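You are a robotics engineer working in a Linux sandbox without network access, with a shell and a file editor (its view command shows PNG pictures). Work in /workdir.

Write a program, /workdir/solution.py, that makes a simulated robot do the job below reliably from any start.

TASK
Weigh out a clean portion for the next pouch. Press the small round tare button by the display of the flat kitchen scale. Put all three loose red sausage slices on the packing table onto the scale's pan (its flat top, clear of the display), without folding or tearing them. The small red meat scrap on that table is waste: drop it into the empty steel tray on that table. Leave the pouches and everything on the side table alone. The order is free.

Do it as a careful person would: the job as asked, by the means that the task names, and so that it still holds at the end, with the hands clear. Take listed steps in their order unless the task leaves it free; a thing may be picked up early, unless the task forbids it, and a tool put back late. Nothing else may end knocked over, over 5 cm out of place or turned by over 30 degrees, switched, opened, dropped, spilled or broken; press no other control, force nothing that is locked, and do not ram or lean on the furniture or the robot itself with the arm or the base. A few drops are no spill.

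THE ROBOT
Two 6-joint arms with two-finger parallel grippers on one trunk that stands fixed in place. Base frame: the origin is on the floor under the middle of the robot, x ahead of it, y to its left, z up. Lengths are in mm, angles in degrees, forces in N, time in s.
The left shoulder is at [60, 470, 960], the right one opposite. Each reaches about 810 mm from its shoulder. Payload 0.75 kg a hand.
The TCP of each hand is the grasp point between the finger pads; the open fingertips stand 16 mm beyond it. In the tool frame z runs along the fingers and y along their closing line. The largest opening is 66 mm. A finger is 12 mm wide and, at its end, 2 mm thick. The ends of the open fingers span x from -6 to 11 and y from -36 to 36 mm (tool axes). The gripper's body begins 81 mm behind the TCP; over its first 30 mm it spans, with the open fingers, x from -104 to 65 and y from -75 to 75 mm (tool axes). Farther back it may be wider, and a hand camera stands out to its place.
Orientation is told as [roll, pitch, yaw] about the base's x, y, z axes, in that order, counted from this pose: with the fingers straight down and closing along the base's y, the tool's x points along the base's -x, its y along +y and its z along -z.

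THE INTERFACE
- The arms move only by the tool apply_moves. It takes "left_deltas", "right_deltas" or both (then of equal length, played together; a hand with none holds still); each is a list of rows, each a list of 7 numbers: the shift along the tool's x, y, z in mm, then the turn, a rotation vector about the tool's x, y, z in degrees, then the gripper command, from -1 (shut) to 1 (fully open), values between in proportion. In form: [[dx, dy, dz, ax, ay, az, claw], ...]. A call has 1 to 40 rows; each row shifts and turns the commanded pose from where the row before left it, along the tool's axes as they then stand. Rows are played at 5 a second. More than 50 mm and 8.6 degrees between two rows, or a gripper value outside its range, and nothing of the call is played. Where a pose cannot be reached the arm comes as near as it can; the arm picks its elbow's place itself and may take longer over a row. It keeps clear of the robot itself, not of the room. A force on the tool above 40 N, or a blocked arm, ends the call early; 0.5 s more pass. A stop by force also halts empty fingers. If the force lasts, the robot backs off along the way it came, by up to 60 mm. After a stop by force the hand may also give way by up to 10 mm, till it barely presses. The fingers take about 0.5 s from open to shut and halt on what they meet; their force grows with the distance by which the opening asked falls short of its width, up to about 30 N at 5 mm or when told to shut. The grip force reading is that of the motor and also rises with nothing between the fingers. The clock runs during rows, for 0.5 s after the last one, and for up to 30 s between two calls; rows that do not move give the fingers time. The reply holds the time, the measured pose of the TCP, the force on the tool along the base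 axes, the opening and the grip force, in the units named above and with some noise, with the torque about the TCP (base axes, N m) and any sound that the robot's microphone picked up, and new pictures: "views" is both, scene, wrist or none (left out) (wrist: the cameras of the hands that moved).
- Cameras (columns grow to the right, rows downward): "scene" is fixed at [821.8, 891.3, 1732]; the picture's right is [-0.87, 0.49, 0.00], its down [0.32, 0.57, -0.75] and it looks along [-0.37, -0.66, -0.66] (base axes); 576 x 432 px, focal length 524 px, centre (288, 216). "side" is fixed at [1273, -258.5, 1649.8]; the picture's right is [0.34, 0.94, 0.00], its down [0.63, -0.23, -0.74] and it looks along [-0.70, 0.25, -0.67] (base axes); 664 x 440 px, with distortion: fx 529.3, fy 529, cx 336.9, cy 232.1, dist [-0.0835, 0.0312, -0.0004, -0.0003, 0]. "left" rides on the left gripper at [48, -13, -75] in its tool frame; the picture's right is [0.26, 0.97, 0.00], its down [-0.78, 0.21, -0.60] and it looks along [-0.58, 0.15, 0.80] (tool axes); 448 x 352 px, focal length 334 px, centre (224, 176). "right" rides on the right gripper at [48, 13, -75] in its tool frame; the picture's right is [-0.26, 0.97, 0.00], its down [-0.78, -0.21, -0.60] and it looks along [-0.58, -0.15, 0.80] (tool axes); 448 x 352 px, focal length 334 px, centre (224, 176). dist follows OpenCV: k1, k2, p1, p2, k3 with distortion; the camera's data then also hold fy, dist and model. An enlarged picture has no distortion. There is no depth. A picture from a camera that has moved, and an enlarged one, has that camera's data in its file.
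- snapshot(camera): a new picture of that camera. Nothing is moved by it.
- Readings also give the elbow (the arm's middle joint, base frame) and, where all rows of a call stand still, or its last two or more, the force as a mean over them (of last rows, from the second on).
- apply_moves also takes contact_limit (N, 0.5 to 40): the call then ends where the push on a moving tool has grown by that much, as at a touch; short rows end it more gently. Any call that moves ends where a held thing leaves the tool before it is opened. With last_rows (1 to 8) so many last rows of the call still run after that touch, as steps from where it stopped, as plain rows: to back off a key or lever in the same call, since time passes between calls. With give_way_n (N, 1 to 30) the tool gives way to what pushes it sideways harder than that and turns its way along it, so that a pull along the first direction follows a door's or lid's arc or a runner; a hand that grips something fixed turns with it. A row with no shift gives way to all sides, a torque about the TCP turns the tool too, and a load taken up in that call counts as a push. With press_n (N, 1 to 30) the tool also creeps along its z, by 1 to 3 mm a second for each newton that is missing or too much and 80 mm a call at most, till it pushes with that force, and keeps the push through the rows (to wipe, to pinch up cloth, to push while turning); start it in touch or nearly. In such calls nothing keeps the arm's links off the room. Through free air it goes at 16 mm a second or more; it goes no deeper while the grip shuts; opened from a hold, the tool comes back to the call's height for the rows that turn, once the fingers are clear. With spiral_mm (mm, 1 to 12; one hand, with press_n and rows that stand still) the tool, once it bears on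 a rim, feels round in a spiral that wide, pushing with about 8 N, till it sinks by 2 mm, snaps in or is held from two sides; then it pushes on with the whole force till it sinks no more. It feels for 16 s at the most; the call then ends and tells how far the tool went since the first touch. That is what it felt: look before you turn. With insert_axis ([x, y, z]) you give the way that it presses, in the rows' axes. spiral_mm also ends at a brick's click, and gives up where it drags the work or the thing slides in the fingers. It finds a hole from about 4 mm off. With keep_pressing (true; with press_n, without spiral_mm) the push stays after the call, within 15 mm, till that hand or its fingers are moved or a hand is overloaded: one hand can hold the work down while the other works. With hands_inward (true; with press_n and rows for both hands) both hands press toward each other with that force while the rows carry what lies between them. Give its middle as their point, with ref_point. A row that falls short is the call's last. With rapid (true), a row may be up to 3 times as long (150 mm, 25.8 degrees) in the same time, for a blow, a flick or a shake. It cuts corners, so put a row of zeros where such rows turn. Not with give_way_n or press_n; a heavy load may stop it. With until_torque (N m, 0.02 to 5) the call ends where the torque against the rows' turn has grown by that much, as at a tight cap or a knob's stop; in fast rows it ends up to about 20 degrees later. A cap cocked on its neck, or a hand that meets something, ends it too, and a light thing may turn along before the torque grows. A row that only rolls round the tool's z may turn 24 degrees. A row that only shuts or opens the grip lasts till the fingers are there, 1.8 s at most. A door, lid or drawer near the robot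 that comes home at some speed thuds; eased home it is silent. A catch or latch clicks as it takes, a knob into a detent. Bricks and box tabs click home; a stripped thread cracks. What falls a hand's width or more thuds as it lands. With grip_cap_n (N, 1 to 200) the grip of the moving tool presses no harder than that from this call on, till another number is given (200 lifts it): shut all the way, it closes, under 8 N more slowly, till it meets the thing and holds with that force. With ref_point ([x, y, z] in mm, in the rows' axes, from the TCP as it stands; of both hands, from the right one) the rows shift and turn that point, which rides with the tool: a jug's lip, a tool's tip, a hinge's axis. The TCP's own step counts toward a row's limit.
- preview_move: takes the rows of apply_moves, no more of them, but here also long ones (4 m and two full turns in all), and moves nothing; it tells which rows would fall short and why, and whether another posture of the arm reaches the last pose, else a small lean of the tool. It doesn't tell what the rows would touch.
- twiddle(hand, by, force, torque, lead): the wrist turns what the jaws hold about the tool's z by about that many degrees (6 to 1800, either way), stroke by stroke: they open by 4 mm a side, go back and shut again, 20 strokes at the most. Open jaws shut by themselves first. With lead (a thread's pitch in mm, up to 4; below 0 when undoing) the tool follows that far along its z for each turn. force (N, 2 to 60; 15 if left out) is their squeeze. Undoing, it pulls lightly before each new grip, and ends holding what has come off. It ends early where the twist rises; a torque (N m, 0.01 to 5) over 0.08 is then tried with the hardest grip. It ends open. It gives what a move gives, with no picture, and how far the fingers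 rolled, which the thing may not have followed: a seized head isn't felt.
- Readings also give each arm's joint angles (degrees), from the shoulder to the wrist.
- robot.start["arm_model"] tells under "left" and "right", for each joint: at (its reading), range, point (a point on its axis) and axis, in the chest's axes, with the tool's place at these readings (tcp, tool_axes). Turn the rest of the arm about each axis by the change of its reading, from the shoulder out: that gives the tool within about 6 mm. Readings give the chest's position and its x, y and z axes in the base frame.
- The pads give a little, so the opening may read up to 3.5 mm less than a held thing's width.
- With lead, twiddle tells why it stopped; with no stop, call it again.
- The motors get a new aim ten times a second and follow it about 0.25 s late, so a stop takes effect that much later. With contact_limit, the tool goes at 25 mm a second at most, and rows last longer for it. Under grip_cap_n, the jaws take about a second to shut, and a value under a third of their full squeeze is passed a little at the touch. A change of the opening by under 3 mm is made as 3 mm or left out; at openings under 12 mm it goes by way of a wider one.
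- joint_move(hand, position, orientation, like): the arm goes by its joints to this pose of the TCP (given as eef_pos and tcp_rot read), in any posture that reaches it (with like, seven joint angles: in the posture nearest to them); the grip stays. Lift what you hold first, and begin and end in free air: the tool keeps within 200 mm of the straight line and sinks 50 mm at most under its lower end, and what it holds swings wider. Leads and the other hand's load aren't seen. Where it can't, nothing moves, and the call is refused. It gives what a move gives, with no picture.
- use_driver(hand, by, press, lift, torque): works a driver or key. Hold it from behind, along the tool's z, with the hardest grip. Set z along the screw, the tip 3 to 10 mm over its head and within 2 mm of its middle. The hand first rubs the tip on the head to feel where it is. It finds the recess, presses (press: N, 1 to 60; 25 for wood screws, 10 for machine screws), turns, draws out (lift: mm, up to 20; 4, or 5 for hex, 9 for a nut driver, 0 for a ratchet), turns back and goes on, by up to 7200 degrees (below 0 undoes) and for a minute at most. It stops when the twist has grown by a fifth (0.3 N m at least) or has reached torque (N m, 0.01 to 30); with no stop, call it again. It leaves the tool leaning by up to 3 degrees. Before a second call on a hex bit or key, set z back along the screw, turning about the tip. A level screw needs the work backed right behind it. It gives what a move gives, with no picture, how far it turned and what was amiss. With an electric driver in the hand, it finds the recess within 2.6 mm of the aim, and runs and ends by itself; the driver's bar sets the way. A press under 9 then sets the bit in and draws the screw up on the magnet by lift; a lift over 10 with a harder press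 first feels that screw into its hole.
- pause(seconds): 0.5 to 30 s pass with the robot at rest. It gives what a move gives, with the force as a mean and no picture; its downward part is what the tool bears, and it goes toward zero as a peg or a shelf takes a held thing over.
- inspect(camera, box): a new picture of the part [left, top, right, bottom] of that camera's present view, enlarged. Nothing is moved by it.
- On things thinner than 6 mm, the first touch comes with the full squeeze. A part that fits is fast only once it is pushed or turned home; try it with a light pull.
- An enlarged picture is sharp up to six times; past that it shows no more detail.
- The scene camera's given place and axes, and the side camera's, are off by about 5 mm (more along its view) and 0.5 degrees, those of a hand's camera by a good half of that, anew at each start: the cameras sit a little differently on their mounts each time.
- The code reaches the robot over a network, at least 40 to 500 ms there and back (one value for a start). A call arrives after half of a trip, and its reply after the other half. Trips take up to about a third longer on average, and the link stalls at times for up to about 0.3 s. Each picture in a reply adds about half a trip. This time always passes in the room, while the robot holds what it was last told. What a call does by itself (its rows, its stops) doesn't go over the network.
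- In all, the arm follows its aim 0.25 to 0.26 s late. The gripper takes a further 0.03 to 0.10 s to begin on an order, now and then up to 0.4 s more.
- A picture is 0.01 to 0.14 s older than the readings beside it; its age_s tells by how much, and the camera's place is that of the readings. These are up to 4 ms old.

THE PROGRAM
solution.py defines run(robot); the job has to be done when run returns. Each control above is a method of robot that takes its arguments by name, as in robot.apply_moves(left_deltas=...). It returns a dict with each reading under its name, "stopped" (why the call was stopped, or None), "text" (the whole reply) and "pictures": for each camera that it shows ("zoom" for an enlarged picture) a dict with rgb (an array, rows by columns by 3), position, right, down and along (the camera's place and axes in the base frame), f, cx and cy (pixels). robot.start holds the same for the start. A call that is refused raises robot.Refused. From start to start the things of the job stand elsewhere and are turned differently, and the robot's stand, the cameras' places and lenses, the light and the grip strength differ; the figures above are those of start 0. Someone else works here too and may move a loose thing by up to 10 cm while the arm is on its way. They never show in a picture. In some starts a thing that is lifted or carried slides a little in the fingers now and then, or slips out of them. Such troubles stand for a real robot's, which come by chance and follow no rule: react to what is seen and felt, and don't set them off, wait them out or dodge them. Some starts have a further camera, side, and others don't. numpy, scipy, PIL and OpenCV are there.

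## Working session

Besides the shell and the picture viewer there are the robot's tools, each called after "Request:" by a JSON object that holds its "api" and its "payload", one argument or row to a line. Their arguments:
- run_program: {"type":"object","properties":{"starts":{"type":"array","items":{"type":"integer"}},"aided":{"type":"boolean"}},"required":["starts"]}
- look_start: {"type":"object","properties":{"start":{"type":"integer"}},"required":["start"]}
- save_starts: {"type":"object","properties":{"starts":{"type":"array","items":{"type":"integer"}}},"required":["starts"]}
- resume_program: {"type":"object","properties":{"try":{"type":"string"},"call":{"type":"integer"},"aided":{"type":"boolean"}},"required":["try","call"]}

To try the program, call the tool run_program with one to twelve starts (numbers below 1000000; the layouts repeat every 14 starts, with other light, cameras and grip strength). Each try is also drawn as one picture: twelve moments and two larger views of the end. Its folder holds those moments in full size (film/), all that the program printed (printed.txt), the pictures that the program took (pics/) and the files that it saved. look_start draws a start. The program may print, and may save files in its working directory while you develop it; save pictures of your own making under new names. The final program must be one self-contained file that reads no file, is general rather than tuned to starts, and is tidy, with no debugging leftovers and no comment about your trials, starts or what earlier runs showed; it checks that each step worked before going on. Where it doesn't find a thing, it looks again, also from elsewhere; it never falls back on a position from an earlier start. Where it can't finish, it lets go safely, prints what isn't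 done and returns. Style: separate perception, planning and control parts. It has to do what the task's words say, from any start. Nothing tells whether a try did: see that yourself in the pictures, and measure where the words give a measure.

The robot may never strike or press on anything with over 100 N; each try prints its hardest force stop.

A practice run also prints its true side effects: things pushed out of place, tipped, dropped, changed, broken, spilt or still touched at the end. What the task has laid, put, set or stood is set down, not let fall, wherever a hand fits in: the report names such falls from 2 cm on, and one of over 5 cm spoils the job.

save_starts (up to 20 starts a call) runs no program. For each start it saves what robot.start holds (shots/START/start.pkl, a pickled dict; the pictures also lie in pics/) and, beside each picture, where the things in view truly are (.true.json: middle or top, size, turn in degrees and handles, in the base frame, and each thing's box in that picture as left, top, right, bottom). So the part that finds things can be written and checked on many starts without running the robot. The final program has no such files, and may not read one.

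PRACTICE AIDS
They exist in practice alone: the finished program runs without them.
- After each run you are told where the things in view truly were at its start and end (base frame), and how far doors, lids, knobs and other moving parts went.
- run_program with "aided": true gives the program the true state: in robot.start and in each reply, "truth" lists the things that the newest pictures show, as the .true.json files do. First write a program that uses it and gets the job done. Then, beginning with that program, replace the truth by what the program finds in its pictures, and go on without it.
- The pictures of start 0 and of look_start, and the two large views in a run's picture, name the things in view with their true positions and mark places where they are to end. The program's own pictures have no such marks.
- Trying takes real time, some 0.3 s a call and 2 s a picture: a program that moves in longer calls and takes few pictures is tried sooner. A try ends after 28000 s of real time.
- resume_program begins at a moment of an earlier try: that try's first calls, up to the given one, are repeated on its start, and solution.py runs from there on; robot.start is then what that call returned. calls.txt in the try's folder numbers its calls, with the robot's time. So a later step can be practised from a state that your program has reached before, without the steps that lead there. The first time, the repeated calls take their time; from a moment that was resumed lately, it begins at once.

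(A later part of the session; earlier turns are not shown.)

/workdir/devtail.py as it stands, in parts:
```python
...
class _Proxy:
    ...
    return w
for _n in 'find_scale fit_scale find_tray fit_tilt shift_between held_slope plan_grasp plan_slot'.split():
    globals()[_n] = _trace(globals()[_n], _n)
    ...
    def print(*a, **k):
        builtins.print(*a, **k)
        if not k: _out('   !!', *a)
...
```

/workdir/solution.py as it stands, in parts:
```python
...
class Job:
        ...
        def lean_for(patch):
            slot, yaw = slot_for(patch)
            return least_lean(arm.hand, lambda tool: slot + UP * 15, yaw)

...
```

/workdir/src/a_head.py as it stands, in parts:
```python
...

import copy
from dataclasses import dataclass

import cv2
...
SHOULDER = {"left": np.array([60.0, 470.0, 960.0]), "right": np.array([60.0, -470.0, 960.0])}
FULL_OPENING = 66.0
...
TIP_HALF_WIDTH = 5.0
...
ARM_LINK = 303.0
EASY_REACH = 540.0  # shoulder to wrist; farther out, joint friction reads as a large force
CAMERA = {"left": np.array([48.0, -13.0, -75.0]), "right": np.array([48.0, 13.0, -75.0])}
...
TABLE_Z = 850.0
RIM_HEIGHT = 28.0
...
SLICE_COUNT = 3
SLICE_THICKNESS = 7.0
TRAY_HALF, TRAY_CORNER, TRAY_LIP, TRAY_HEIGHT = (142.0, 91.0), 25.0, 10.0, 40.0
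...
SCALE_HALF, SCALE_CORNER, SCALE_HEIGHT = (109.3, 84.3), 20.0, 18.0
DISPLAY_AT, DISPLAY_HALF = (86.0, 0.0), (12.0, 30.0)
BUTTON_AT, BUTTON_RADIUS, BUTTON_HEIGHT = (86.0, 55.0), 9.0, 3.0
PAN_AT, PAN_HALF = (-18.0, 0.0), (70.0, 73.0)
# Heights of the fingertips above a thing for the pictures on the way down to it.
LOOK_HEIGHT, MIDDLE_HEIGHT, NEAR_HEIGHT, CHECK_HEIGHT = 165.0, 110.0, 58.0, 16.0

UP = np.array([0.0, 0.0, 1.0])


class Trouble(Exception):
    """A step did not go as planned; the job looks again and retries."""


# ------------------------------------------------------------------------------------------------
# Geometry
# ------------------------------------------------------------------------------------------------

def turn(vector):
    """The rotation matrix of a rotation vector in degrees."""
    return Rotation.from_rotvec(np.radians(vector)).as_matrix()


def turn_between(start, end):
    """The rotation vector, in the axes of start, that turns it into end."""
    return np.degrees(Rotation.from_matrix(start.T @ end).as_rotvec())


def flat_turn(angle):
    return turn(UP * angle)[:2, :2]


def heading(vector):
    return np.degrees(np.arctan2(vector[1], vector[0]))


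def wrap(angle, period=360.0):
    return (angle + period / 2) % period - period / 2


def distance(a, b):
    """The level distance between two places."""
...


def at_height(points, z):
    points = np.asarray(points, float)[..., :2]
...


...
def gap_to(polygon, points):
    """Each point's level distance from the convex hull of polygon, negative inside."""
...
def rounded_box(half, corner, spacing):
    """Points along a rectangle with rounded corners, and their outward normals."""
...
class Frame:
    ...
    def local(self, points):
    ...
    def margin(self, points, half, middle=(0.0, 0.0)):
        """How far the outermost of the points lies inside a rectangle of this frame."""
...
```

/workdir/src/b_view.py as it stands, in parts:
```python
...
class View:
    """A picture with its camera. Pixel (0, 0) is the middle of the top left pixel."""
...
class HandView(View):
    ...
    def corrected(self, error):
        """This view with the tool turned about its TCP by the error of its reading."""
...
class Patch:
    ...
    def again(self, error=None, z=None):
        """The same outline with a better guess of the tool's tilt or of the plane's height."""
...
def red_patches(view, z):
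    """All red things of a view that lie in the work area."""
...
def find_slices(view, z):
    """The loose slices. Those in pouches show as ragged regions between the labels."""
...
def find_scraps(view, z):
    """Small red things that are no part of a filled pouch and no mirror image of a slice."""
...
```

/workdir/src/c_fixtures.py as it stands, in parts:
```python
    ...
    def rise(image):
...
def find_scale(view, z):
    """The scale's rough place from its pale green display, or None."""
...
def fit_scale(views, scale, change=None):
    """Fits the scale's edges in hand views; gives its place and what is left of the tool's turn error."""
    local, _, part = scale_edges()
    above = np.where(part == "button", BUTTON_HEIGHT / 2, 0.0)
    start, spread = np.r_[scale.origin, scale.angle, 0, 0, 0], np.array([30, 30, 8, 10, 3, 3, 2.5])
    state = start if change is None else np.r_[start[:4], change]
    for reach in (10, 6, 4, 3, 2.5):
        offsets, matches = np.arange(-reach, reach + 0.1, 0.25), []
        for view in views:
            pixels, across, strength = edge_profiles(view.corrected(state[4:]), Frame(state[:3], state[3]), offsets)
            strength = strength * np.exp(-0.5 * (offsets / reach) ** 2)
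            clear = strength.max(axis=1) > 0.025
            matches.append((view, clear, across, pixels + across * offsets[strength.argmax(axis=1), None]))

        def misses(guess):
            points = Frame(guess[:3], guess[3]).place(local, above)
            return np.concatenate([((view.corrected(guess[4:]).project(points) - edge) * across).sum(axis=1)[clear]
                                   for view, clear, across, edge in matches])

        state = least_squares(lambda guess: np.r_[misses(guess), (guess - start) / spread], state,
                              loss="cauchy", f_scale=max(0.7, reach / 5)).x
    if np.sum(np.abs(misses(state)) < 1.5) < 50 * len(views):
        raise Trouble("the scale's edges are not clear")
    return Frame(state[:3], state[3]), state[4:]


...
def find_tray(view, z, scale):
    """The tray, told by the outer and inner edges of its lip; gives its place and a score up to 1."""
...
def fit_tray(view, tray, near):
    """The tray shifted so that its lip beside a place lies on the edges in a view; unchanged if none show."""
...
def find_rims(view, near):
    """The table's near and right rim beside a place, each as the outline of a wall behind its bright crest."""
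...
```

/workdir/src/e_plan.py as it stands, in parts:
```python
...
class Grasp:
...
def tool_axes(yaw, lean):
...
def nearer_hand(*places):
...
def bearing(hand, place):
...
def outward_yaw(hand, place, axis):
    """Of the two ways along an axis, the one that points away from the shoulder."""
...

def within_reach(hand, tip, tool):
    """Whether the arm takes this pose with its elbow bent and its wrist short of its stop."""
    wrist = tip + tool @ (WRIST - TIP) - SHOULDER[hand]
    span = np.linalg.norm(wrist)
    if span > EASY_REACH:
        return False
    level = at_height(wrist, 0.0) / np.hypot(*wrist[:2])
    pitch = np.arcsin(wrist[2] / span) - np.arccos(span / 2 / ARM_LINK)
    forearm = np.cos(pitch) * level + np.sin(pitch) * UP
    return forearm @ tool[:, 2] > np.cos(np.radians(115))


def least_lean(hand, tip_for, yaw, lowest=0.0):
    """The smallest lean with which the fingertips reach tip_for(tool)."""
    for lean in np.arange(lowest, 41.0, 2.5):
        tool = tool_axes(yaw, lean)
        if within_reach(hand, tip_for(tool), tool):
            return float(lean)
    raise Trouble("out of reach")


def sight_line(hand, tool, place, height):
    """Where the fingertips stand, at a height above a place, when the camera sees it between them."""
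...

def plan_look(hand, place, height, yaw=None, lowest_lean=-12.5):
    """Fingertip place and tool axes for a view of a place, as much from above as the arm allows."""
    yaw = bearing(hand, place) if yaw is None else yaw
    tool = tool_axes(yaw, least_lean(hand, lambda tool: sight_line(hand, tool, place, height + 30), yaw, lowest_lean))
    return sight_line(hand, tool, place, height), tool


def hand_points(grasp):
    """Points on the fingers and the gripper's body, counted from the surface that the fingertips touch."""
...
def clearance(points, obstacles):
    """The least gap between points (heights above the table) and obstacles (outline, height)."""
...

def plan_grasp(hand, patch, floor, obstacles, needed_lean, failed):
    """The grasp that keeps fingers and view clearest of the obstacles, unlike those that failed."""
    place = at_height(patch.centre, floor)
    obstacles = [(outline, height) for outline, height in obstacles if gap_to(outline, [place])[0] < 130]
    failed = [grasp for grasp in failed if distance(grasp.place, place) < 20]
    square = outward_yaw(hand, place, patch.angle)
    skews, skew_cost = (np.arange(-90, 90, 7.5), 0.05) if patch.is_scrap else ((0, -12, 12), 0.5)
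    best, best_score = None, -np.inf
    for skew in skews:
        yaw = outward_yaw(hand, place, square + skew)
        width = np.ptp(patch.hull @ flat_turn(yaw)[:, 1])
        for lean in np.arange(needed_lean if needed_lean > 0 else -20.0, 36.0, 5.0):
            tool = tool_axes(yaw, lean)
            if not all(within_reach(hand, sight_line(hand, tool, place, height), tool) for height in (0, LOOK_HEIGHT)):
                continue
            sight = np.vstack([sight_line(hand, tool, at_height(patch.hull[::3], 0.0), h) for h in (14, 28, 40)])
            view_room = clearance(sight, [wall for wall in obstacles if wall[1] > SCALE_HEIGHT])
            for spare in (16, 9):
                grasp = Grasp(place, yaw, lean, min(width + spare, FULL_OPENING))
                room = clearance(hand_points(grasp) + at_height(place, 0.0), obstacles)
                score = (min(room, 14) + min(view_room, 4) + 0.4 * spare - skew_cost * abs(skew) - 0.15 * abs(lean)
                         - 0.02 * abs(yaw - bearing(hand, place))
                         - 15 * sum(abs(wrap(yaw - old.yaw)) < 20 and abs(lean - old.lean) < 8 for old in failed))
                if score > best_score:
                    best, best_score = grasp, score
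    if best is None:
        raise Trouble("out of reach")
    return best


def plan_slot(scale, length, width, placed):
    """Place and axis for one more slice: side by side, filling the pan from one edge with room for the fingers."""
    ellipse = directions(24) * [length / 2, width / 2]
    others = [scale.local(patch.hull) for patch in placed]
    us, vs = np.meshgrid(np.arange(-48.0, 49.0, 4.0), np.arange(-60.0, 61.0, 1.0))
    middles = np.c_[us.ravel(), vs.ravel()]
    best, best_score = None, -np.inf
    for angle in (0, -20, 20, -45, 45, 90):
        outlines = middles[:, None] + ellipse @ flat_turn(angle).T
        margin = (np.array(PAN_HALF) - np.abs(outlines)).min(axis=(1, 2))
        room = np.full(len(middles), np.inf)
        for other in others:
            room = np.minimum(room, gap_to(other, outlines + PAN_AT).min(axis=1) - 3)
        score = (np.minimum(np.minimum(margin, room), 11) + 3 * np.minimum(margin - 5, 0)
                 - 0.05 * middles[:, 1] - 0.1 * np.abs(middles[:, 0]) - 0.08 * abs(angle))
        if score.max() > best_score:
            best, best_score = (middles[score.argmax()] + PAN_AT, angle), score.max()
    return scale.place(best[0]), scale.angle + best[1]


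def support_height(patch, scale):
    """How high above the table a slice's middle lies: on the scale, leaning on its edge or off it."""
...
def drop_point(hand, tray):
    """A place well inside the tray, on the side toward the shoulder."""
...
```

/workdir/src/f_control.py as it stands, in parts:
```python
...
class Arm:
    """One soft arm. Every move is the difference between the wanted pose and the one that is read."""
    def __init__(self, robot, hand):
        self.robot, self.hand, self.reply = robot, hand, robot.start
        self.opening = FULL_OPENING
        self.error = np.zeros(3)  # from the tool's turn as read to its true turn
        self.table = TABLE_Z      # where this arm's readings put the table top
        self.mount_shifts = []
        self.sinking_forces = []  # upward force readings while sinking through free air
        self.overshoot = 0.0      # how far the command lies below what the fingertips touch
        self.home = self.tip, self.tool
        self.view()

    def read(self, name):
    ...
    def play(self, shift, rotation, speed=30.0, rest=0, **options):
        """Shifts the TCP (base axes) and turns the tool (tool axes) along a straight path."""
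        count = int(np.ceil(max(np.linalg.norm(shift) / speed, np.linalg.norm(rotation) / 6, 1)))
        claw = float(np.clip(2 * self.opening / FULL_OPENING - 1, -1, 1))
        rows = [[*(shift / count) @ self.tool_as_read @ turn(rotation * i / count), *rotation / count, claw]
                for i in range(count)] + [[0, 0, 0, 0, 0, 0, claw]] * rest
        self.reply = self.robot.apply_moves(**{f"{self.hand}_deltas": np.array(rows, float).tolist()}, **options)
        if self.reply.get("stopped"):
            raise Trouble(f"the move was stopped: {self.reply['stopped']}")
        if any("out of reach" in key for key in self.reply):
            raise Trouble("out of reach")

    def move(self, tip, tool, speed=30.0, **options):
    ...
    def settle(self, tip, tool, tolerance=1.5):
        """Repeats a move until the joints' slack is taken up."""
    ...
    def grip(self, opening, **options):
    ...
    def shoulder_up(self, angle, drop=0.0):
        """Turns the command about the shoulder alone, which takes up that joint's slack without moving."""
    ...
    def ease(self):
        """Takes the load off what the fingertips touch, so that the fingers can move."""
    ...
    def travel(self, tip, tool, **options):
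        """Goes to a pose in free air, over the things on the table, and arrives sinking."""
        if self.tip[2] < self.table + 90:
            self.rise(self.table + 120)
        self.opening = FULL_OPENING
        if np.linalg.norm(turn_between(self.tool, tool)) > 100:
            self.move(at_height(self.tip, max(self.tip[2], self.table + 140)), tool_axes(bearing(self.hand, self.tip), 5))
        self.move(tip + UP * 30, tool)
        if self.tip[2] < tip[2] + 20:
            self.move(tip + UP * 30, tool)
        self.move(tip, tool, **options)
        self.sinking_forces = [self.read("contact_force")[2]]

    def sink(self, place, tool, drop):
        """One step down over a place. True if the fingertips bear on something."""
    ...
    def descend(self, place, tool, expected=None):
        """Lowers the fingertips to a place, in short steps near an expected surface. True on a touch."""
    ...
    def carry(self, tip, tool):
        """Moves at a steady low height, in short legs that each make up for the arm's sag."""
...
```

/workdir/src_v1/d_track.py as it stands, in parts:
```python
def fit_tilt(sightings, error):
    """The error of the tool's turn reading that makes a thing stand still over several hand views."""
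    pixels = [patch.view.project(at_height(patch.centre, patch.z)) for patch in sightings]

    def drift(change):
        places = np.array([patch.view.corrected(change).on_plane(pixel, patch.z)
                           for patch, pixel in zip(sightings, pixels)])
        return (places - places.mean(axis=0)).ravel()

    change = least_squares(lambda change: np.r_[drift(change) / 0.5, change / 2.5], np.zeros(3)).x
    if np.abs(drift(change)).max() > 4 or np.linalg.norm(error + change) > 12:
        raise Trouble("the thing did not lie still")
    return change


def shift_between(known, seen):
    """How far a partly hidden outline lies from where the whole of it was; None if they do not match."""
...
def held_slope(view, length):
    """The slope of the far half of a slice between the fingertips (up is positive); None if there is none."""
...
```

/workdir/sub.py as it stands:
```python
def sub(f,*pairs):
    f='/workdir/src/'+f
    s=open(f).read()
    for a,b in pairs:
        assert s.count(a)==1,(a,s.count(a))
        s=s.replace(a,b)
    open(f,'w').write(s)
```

View /workdir/v/a.png

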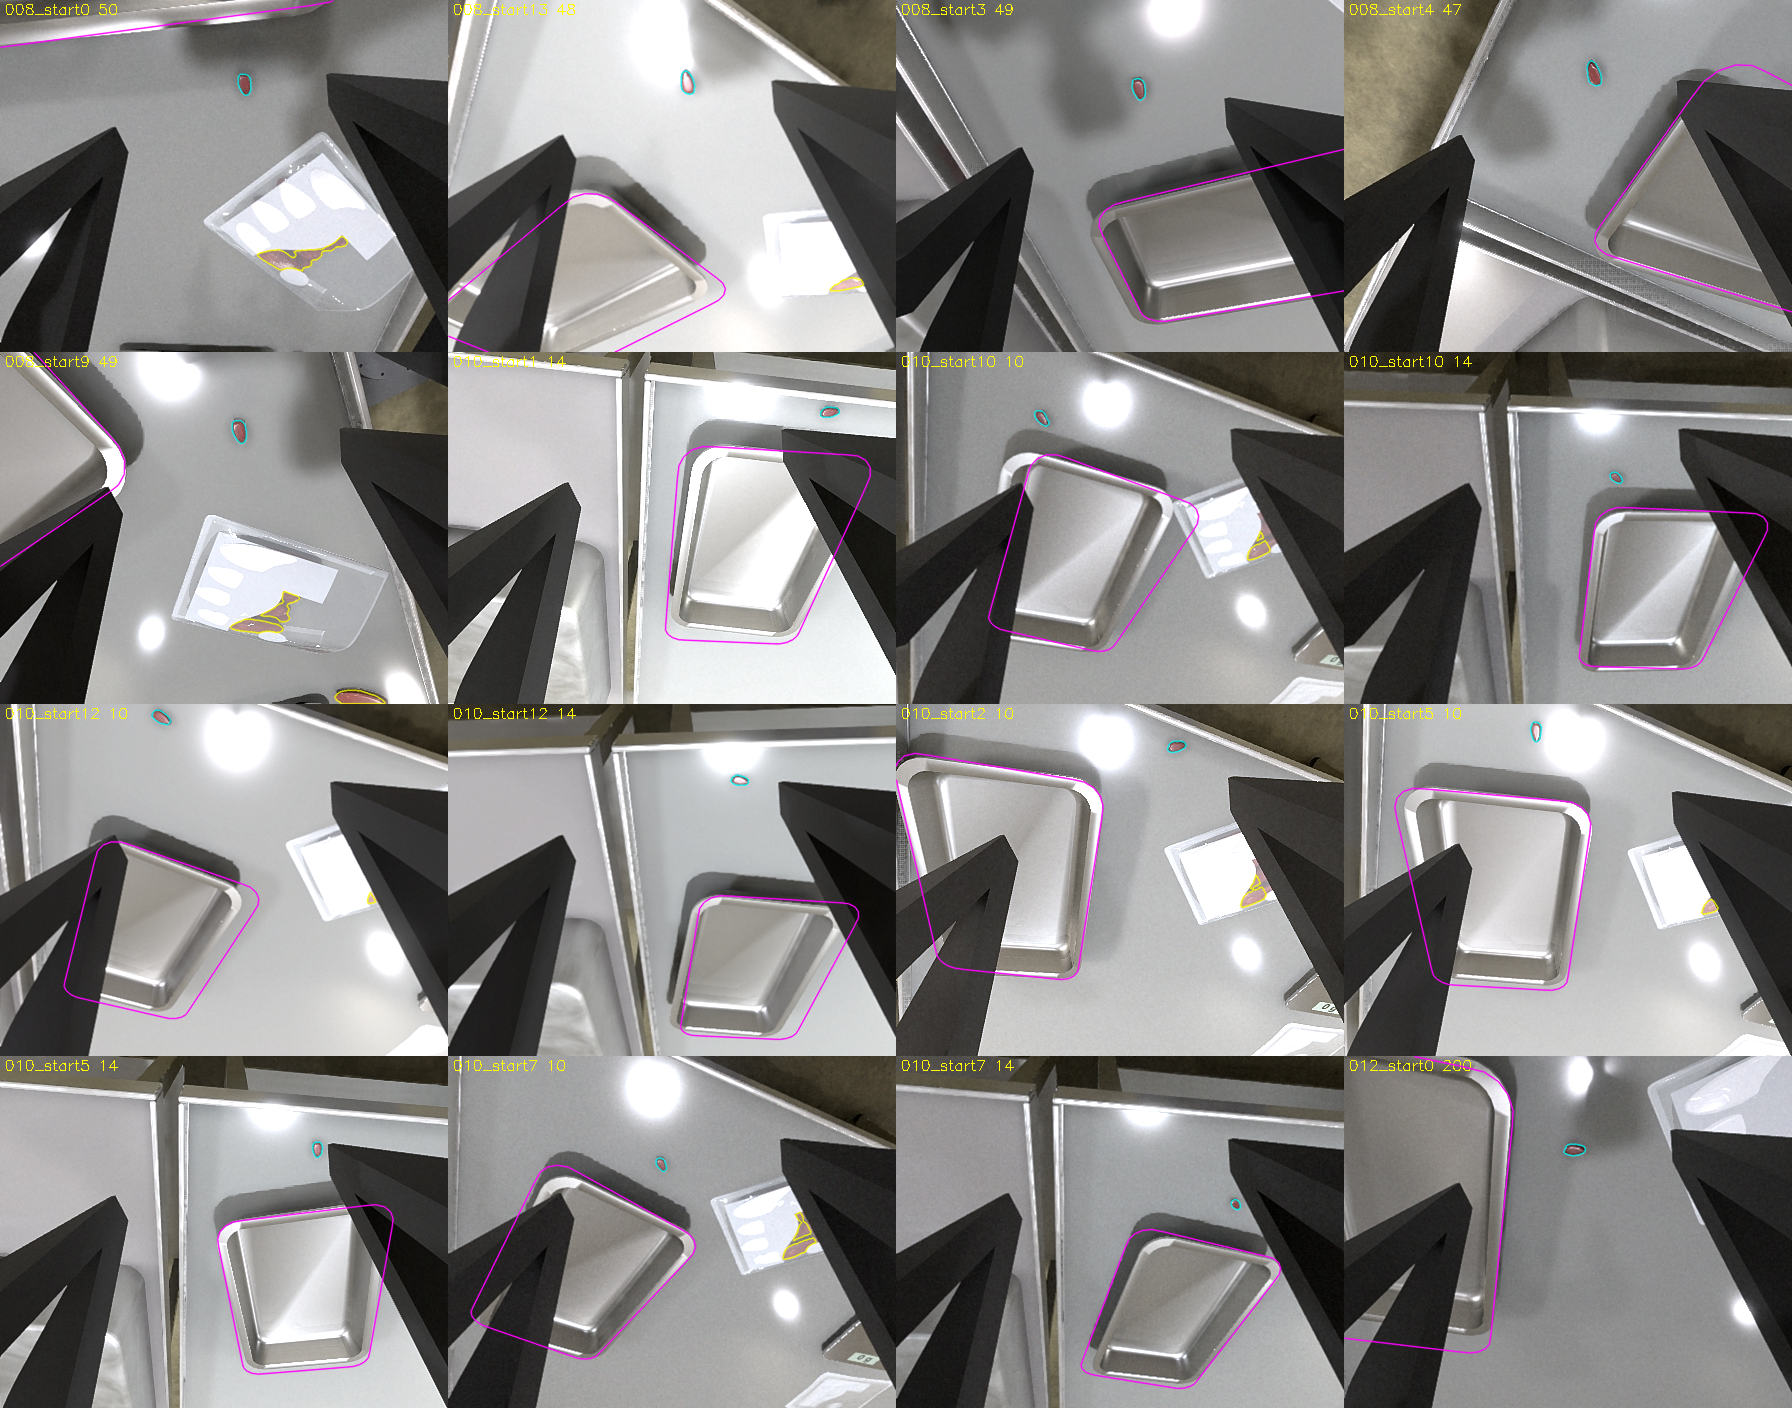

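```bash
cd /workdir && python3 - <<'E'
from sub import sub
sub('a_head.py',
 ("""LOOK_HEIGHT, MIDDLE_HEIGHT, NEAR_HEIGHT, CHECK_HEIGHT = 165.0, 110.0, 58.0, 16.0
""","""LOOK_HEIGHT, MIDDLE_HEIGHT, NEAR_HEIGHT, CHECK_HEIGHT = 165.0, 110.0, 58.0, 16.0
# Turns and leans of the hand from which to look at a thing that glare or a rim may hide.
VIEWPOINTS = [(0, 0), (50, 0), (0, -17.5), (-50, 0), (0, 15)]
"""),
 ('''    """A step did not go as planned; the job looks again and retries."""
''','''    """A step did not go as planned; the job looks again and retries."""


class Unseen(Trouble):
    """A thing does not show clearly from here."""


class OutOfReach(Trouble):
    """The arm cannot take a pose."""
'''),
 ("EASY_REACH = 540.0 ","WRIST_ROLL = 145.0  # how far the hand may turn from facing away from the shoulder\nEASY_REACH = 540.0 "))
sub('d_track.py',('raise Trouble("the thing did not lie still")','raise Unseen("the thing did not lie still")'))
sub('c_fixtures.py',('''raise Trouble("the scale's edges are not clear")''','''raise Unseen("the scale's edges are not clear")'''))
s=open('src/e_plan.py').read()
old=s[s.index('def plan_grasp'):s.index('def plan_slot')]
new='''def plan_grasp(hand, patch, floor, obstacles, best_lean, tried):
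    """The grasp that keeps fingers and view clearest of the obstacles, unlike those tried at this place."""
    place = at_height(patch.centre, floor)
    obstacles = [(outline, height) for outline, height in obstacles if gap_to(outline, [place])[0] < 130]
    walls = [(outline, height) for outline, height in obstacles if height > SCALE_HEIGHT]
    tried = [grasp for grasp in tried if distance(grasp.place, place) < 25]
    ahead, square = bearing(hand, place), outward_yaw(hand, place, patch.angle)
    skews, skew_cost = (np.arange(-180, 180, 7.5), 0.03) if patch.is_scrap else (np.array([0, -12, 12]), 0.4)
    best, best_score = None, -np.inf
    for yaw, lean in itertools.product(square + skews, np.arange(-20.0, 31.0, 5.0)):
        tool, roll = tool_axes(yaw, lean), abs(wrap(yaw - ahead))
        stations = [sight_line(hand, tool, place, height) for height in (0, LOOK_HEIGHT)]
        if roll > WRIST_ROLL or not all(within_reach(hand, tip, tool) for tip in stations):
            continue
        sight = np.vstack([sight_line(hand, tool, at_height(patch.hull[::3], 3.0), h) for h in (12, 25, 37)])
        score = (min(clearance(sight, walls), 3) - skew_cost * abs(wrap(yaw - square, 180))
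                 - 0.2 * abs(lean - best_lean) - 0.015 * roll
                 - 8 * sum(abs(wrap(yaw - old.yaw)) < 20 and abs(lean - old.lean) < 8 for old in tried))
        width = np.ptp(patch.hull @ flat_turn(yaw)[:, 1])
        for spare in (17, 10):
            grasp = Grasp(place, yaw, lean, min(width + spare, FULL_OPENING))
            room = clearance(hand_points(grasp) + at_height(place, 0.0), obstacles)
            total = score + min(room, 6) + 0.3 * min(room, 16) + 0.4 * spare
            if total > best_score:
                best, best_score = grasp, total
    if best is None:
        raise OutOfReach("no grasp is within reach")
    return best


'''
s=s.replace(old,new).replace('''            return float(lean)
    raise Trouble("out of reach")''','''            return float(lean)
    raise OutOfReach("a place is out of reach")''')
s=s.replace('''def within_reach(''','''def wrist_roll(hand, tip, tool):
    """How far the hand is turned from facing away from the shoulder."""
    return wrap(heading(-tool[:, 0]) - bearing(hand, tip))


def within_reach(''')
s=s.replace('''def plan_look(hand, place, height, yaw=None, lowest_lean=-12.5):
    """Fingertip place and tool axes for a view of a place, as much from above as the arm allows."""
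    yaw = bearing(hand, place) if yaw is None else yaw
    tool = tool_axes(yaw, least_lean(hand, lambda tool: sight_line(hand, tool, place, height + 30), yaw, lowest_lean))
''','''def plan_look(hand, place, height, aside, lean):
    """Fingertip place and tool axes for a view of a place, leaning more than asked only where reach needs it."""
    yaw = bearing(hand, place) + aside
    tool = tool_axes(yaw, least_lean(hand, lambda tool: sight_line(hand, tool, place, height + 30), yaw, lean))
''')
open('src/e_plan.py','w').write(s)
sub('a_head.py',("import copy\n","import copy\nimport itertools\n"))
sub('f_control.py',
 ('''raise Trouble("out of reach")''','''raise OutOfReach("the arm fell short of a pose")'''),
 ('''        if np.linalg.norm(turn_between(self.tool, tool)) > 100:
            self.move(at_height(self.tip, max(self.tip[2], self.table + 140)), tool_axes(bearing(self.hand, self.tip), 5))
''','''        if abs(wrist_roll(self.hand, tip, tool) - wrist_roll(self.hand, self.tip, self.tool)) > 100:
            self.move(self.tip, tool_axes(bearing(self.hand, self.tip), 5))
'''))
E
cat > src/g_job.py <<'E'


# ------------------------------------------------------------------------------------------------
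# The job
# ------------------------------------------------------------------------------------------------

class Job:
    def __init__(self, robot):
        self.robot = robot
        self.arms = {hand: Arm(robot, hand) for hand in SHOULDER}
        self.cameras = [name for name in robot.start["pictures"] if name not in SHOULDER]
        self.scale = self.tray = None
        self.tried = []   # the grasps so far; one that failed is not repeated in the same way
        self.barren = []  # places where a closer look showed nothing
        self.regrips = 0  # how often the present slice did not come up level
        self.scrap_was_lifted = False

    def attempt(self, what, step, tries):
        """Runs a step until it says it is done; after trouble the hands are raised and it starts afresh."""
        for _ in range(tries):
            try:
                if step():
                    return True
            except (Trouble, self.robot.Refused) as trouble:
                print(f"{what}: {trouble}")
                for arm in self.arms.values():
                    self.back_off(arm)
        return False

    def back_off(self, arm):
        for _ in range(2):
            with contextlib.suppress(Trouble, self.robot.Refused):
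                if arm.tip[2] < arm.table + 90:
                    arm.rise(arm.table + 110)
                return

    def rest(self, *arms):
        """Takes arms, both by default, back to where they stood at the start."""
        for arm in arms or self.arms.values():
            if distance(arm.tip, arm.home[0]) > 40 or arm.tip[2] < arm.table + 120:
                arm.travel(*arm.home)
        return True

    # --- Looking ---

    def fixed_views(self):
        for camera in self.cameras:
            yield View(self.robot.snapshot(camera=camera)["pictures"][camera])

    def look(self, arm, place, height, aside=0.0, lean=0.0):
        tip, tool = plan_look(arm.hand, place, height, aside, lean)
        for other in self.arms.values():
            if other is not arm and distance(other.tip, tip) < 300:
                self.rest(other)
        arm.travel(tip, tool, views="wrist")
        return arm.view()

    def search(self, near):
        """Views of the table, one at a time: the fixed cameras, then the hands, beginning near a place."""
        yield from self.fixed_views()
        places = [np.array([x, y, TABLE_Z]) for x in (380.0, 580.0) for y in np.arange(-350.0, 500.0, 165.0)]
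        for height, lean in ((220, -12.5), (180, 7.5)):
            for place in sorted(places, key=lambda place: distance(place, near) + place[0]):
                with contextlib.suppress(OutOfReach):
                    yield self.look(self.arms[nearer_hand(place)], place, height, lean=lean)

    def find_places(self, find, near):
        """Where the first view that shows any of the wanted things puts them."""
        for view in self.search(near):
            places = [patch.centre for patch in find(view, TABLE_Z + SLICE_THICKNESS / 2)
                      if isinstance(view, HandView) or all(distance(patch.centre, old) > 15 for old in self.barren)]
            if places:
                return places
        self.barren = []
        raise Unseen("it is nowhere to be seen")

    def locate_scale(self):
        """Finds the scale and measures it in a view from above, which is returned with the arm."""
        if self.scale is None:
            for view in self.search(near=(0, 0)):
                scale, score = find_scale(view, TABLE_Z + SCALE_HEIGHT)
                if score > 0.5:
                    self.scale = scale
                    break
            else:
                raise Unseen("no scale is to be seen")
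        for _ in range(3):
            guess, self.scale = self.scale, None
            arm = self.arms[nearer_hand(guess.origin)]
            yaw = outward_yaw(arm.hand, guess.origin, guess.angle)
            aim = guess.origin - 40 * turn(UP * yaw)[:, 0]
            view = self.look(arm, aim, 185, aside=yaw - bearing(arm.hand, aim))
            scale, score = find_scale(view, arm.table + SCALE_HEIGHT)
            scale = scale if score > 0.45 else guess
            if distance(scale.origin, guess.origin) < 45:
                self.scale, change = fit_scale([view], scale)
                arm.error = arm.error + change
                return arm, view.corrected(change)
            self.scale = scale
        raise Unseen("the scale does not stay in view")

    def locate_tray(self, views):
        """Takes the tray's place from the clearest of some views; keeps the old one if none is clear."""
        best_score = 0.6
        for count, view in enumerate(views, 1):
            tray, score = find_tray(view, TABLE_Z + TRAY_HEIGHT, self.scale)
            if score > best_score:
                self.tray, best_score = tray, score
            if best_score > 0.93 or best_score > 0.6 and count >= len(self.cameras):
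                break
        if self.tray is None:
            raise Unseen("no tray is to be seen")

    # --- Tare ---

    def tare(self):
        arm, _ = self.locate_scale()
        scale, button = self.scale, self.scale.place(BUTTON_AT, BUTTON_HEIGHT)
        yaw = bearing(arm.hand, button)
        tool = tool_axes(yaw, least_lean(arm.hand, lambda tool: button + UP * 10, yaw, lowest=10.0))
        aim, views = (np.array(BUTTON_AT) + DISPLAY_AT) / 2, []
        for height in (130, 65):
            go = arm.move if views else arm.travel
            go(sight_line(arm.hand, tool, scale.place(aim), height), tool, views="wrist")
            views.append(arm.view())
            found, score = find_scale(views[-1], scale.origin[2])
            if score > 0.45 and distance(found.origin, scale.origin) > 40:
                self.scale = found
                raise Trouble("the scale has been moved")
            scale, change = fit_scale(views, found if len(views) == 1 and score > 0.45 else scale,
                                      None if len(views) == 1 else change)
        arm.error = arm.error + change
        button = scale.place(BUTTON_AT, BUTTON_HEIGHT)
        over = button + at_height(turn(UP * yaw)[:2, 0] * (TIP_HALF_WIDTH - 1), 0.0)
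        arm.opening = 0.0
        arm.move(over + UP * 35, tool)
        arm.settle(over + UP * 30, tool)
        clicked = self.press(arm, over, tool)
        arm.rise(button[2] + 60)
        if not clicked:
            raise Trouble("the button gave no click")
        return True

    @staticmethod
    def press(arm, button, tool):
        """Presses in short steps until the button has clicked and is fully down."""
        arm.descend(button + UP * 6, tool)
        clicked, enough = "click" in str(arm.reply.get("heard")), 27.0
        for _ in range(24):
            if arm.push > enough or arm.tip[2] < button[2] - 10:
                break
            try:
                arm.sink(button, tool, 2.0)
            except Trouble:
                enough = -np.inf
            if not clicked and "click" in str(arm.reply.get("heard")):
                clicked, enough = True, min(enough, max(9.0, 1.8 * arm.push))
        return clicked

    # --- Picking up ---

    def obstacles(self, arm, patch, floor):
        """What stands around a thing, as outlines with their heights above the surface under it."""
        view = patch.view
        things = [(rim, RIM_HEIGHT) for rim in find_rims(view, at_height(patch.centre, arm.table + RIM_HEIGHT))]
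        if self.tray is not None:
            tray = fit_tray(view, self.tray, patch.centre)
            things.append((tray.place(rounded_box(TRAY_HALF, TRAY_CORNER, 50)[0]), TRAY_HEIGHT))
        if self.scale is not None and floor == 0:
            things.append((self.scale.place(rounded_box(SCALE_HALF, SCALE_CORNER, 50)[0]), SCALE_HEIGHT))
        things += [(other.hull, floor + SLICE_THICKNESS) for other in red_patches(view, patch.z)
                   if other.length > 35 and distance(other.centre, patch.centre) > 8]
        return [(outline, height - floor) for outline, height in things]

    def sight(self, arm, find, near, within):
        """The thing nearest to a place in the hand's view, outlined at the height where it lies, and that height."""
        patches = find(arm.view(), arm.table + SLICE_THICKNESS / 2)
        patch = min(patches, key=lambda patch: distance(patch.centre, near), default=None)
        if patch is None or distance(patch.centre, near) > within:
            raise Unseen("the thing is not where it was seen")
        floor = 0.0
        for _ in range(2 if self.scale is not None else 0):
            floor = support_height(patch.again(z=arm.table + max(floor, 9) + SLICE_THICKNESS / 2), self.scale)
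        return patch.again(z=arm.table + floor + (2.5 if patch.is_scrap else SLICE_THICKNESS / 2)), floor

    def close_in(self, arm, find, patch, tool, heights):
        """Follows the line of sight down to a thing, which shows the tool's true tilt; gives all its sightings."""
        sightings = [patch]
        for height in heights:
            place = at_height(sightings[-1].centre, patch.z)
            arm.move(sight_line(arm.hand, tool, place, height), tool, views="wrist")
            sightings.append(self.sight(arm, find, place, 25 + patch.z - arm.table)[0].again(z=patch.z))
        change = fit_tilt(sightings, arm.error)
        arm.error = arm.error + change
        return [sighting.again(change) for sighting in sightings]

    def survey(self, arm, find, place):
        """Looks at a thing from one side after another; gives it as seen from high up, and its height."""
        for aside, lean in VIEWPOINTS:
            with contextlib.suppress(Unseen, OutOfReach):
                self.look(arm, at_height(place, arm.table), LOOK_HEIGHT, aside, lean)
                patch, floor = self.sight(arm, find, place, 140)
                return self.close_in(arm, find, patch, arm.tool, [MIDDLE_HEIGHT - 25])[0], floor
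        self.barren.append(place)
        raise Unseen("the thing is not where it was seen")

    def straddle(self, arm, find, place, lean_for):
        """Brings the open fingertips down on both sides of a thing; gives the thing and the grasp."""
        planned, floor = self.survey(arm, find, place)
        surface = arm.table + floor
        grasp = plan_grasp(arm.hand, planned, surface, self.obstacles(arm, planned, floor),
                           lean_for(planned), self.tried)
        self.tried.append(grasp)
        arm.travel(sight_line(arm.hand, grasp.tool, grasp.place, LOOK_HEIGHT), grasp.tool, views="wrist")
        patch = self.sight(arm, find, grasp.place, 35)[0].again(z=planned.z)
        patch = self.close_in(arm, find, patch, grasp.tool, [MIDDLE_HEIGHT, NEAR_HEIGHT])[-1]
        if patch.is_slice:
            turned = wrap(patch.angle - planned.angle, 180)
            if abs(turned) > 12:
                raise Trouble("the slice has been turned")
            grasp.yaw += turned

        tool, arm.opening = grasp.tool, grasp.opening
        arm.move(at_height(patch.centre, surface + NEAR_HEIGHT - 8), tool)
        arm.settle(at_height(patch.centre, surface + NEAR_HEIGHT - 10), tool, 3.0)
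        if arm.descend(at_height(patch.centre, surface + CHECK_HEIGHT), tool):
            raise Trouble("the hand met something on the way down")
        spot = self.centre_over(arm, patch, tool)
        leaning = 0 < floor < SCALE_HEIGHT
        touched = arm.descend(at_height(spot, surface - (4 if leaning else 12)), tool, expected=surface)
        if arm.tip[2] > surface + 8:
            raise Trouble("the fingers stand on something")
        if touched:
            if floor == 0 and abs(arm.tip[2] - TABLE_Z) < 5:
                arm.table = arm.tip[2]
            arm.ease()
        return patch, grasp

    @staticmethod
    def centre_over(arm, patch, tool):
        """From just above a thing, looks where it lies between the fingers and goes there; gives that place."""
        for _ in range(3):
            shifts = [shift_between(patch, seen) for seen in red_patches(arm.view(), patch.z)
                      if distance(seen.centre, patch.centre) < patch.length / 2 + 8]
            shift = min((shift for shift in shifts if shift is not None), key=np.linalg.norm, default=None)
            if shift is None or np.linalg.norm(shift) > 14:
                raise Unseen("the thing is not between the fingers")
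            spot = patch.centre + shift
            if distance(arm.tip, spot) < 3:
                break
            arm.settle(at_height(spot, arm.tip[2]), tool, 2.5)
        return spot

    def set_down(self, arm, opening, **options):
        """After trouble: lowers what the fingers still hold onto whatever is below, and opens them."""
        with contextlib.suppress(Trouble):
            if not arm.lost_hold:
                over_scale = self.scale is not None and self.scale.margin(arm.tip, SCALE_HALF) > -10
                arm.descend(at_height(arm.tip, arm.table + SCALE_HEIGHT * over_scale + 4), arm.tool)
        arm.grip(opening, **options)

    # --- Slices ---

    def on_pan(self, patch):
        lifted = patch.again(z=self.scale.origin[2] + SLICE_THICKNESS / 2)
        return self.scale.margin(lifted.hull, PAN_HALF, PAN_AT) > -2

    def loose_slices(self, view, z):
        """The slices that are not on the pan. The fixed cameras can only tell those that lie well off it."""
        slices = find_slices(view, z)
        if isinstance(view, HandView):
            return [patch for patch in slices if not self.on_pan(patch)]
        return [patch for patch in slices if self.scale.margin(patch.centre, PAN_HALF, PAN_AT) < -15]

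    def weigh(self):
        """Checks the pan and lays one more slice on it; True once all of them lie there."""
        arm, view = self.locate_scale()
        on_scale = [patch for patch in red_patches(view, self.scale.origin[2] + SLICE_THICKNESS / 2)
                    if patch.length > 42 and patch.width > 15 and self.scale.margin(patch.centre, SCALE_HALF) > 0]
        placed = [patch for patch in on_scale if self.on_pan(patch)]
        if len(placed) >= SLICE_COUNT:
            return True
        strays = [patch.centre for patch in on_scale if patch not in placed]
        places = strays or self.find_places(self.loose_slices, self.scale.origin)
        place = min(places, key=lambda place: self.scale.local(place)[1])

        def slot_for(patch):
            slot, axis = plan_slot(self.scale, patch.length, patch.width, placed)
            yaw = outward_yaw(arm.hand, slot, axis)
            return slot, yaw, least_lean(arm.hand, lambda tool: slot + UP * 15, yaw)

        patch, grasp = self.straddle(arm, self.loose_slices, place, lambda patch: max(slot_for(patch)[2], 9.0))
        slot, yaw, lean = slot_for(patch)
        try:
            self.lay_on_pan(arm, patch, slot, tool_axes(yaw, max(grasp.lean, lean - 5)))
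        except (Trouble, self.robot.Refused):
            self.set_down(arm, patch.width + 7)
            raise
        return False

    def lay_on_pan(self, arm, patch, slot, tool):
        """Pinches the slice between the fingertips, carries it low over the pan and sets it down."""
        pan = arm.table + SCALE_HEIGHT
        arm.grip(0.72 * patch.width)
        arm.shoulder_up(0.8)
        arm.rise(pan + 16, speed=8.0)
        if abs(self.slope_of_held(arm, patch)) > 25 and self.regrips < 2:
            self.regrips += 1
            raise Trouble("the slice did not come up level")
        arm.shoulder_up(-1.5)
        arm.carry(at_height(slot, pan + 16), tool)
        arm.settle(at_height(slot, pan + 14), tool)
        self.slope_of_held(arm, patch)
        if arm.descend(at_height(slot, pan + 3), tool, expected=pan):
            arm.ease()
        arm.grip(patch.width + 7)
        self.regrips, arm.lost_hold = 0, True
        arm.shoulder_up(2.0)
        arm.rise(pan + 30, speed=10.0)

    @staticmethod
    def slope_of_held(arm, patch):
        slope = held_slope(arm.view(), patch.length)
        arm.lost_hold = slope is None
        if arm.lost_hold:
            raise Trouble("the slice is not in the fingers")
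        return slope

    # --- Scrap ---

    def in_tray(self, patch):
        """Whether a thing is seen through the tray's opening."""
        return (self.tray.margin(patch.again(z=self.tray.origin[2]).centre, TRAY_HALF) > 0
                and self.tray.margin(patch.centre, TRAY_HALF) > 15)

    def loose_scraps(self, view, z):
        return [patch for patch in find_scraps(view, z) if not self.in_tray(patch)]

    def discard(self):
        """Brings the scrap to the tray; True once it is seen in there."""
        self.locate_tray(self.search(near=(0, 0)) if self.tray is None else self.fixed_views())
        if self.scrap_was_lifted and self.tray_holds_scrap():
            return True
        places = self.find_places(self.loose_scraps, self.tray.origin)
        place = min(places, key=lambda place: distance(place, self.tray.origin))
        arm = self.arms[nearer_hand(place, self.tray.origin)]
        self.straddle(arm, self.loose_scraps, place, lambda patch: 0.0)
        try:
            self.drop_in_tray(arm)
        except (Trouble, self.robot.Refused):
            self.set_down(arm, 24.0, grip_cap_n=200)
            raise
        return False

    def drop_in_tray(self, arm):
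        def check_hold():
            arm.lost_hold = arm.read("gripper_width") < 2.5
            if arm.lost_hold:
                raise Trouble("the scrap is not in the fingers")

        height = arm.table + TRAY_HEIGHT + 22
        arm.grip(0.0, grip_cap_n=9)
        arm.grip(0.0)
        check_hold()
        self.scrap_was_lifted = True
        arm.shoulder_up(0.8)
        arm.rise(height, speed=12.0)
        check_hold()
        self.locate_tray(self.fixed_views())
        if abs(wrist_roll(arm.hand, arm.tip, arm.tool)) > 90:
            arm.carry(at_height(arm.tip, height), tool_axes(bearing(arm.hand, arm.tip), 0))
        spot = at_height(drop_point(arm.hand, self.tray), height)
        yaw = bearing(arm.hand, spot)
        tool = tool_axes(yaw, least_lean(arm.hand, lambda tool: spot, yaw))
        arm.carry(spot, tool)
        check_hold()
        arm.descend(at_height(spot, arm.table + 18), tool)
        arm.grip(30.0, grip_cap_n=200)

    def tray_holds_scrap(self):
        arm = self.arms[nearer_hand(self.tray.origin)]
        for aside, lean in VIEWPOINTS:
            with contextlib.suppress(OutOfReach):
                view = self.look(arm, at_height(self.tray.origin, arm.table), 190, aside / 2, lean)
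                self.tray = fit_tray(view, self.tray, self.tray.origin)
                if any(self.in_tray(patch) for patch in find_scraps(view, arm.table + 6)):
                    return True
        return False


def run(robot):
    job = Job(robot)
    tared = job.attempt("tare", job.tare, 5)
    job.attempt("slices", job.weigh, 16)
    job.attempt("rest", job.rest, 2)
    discarded = job.attempt("scrap", job.discard, 10)
    job.attempt("rest", job.rest, 2)
    weighed = job.attempt("slices", job.weigh, 6)
    job.attempt("rest", job.rest, 2)
    parts = {"pressing the tare button": tared, "laying the slices on the pan": weighed,
             "dropping the scrap into the tray": discarded}
    left = [part for part, done in parts.items() if not done]
    print("Not done: " + "; ".join(left) if left else "Done: tared, three slices on the pan, scrap in the tray.")
E
python3 - <<'E'
from sub import sub
sub('a_head.py',("import copy\n","import contextlib\nimport copy\n"))
sub('f_control.py',("        self.home = self.tip, self.tool\n","        self.lost_hold = False    # whether the fingers are known to be empty\n        self.home = self.tip, self.tool\n"),
 ("""        if self.reply.get("stopped"):
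""","""        if self.reply.get("stopped"):
            self.lost_hold = "force" not in self.reply["stopped"]
"""))
s=open('/workdir/devtail.py').read()
s=s.replace("'find_scale fit_scale find_tray fit_tilt","'find_scale fit_scale find_tray fit_tray fit_tilt")
open('/workdir/devtail.py','w').write(s)
E
./mk.sh
```

```text
1378 solution.py
```

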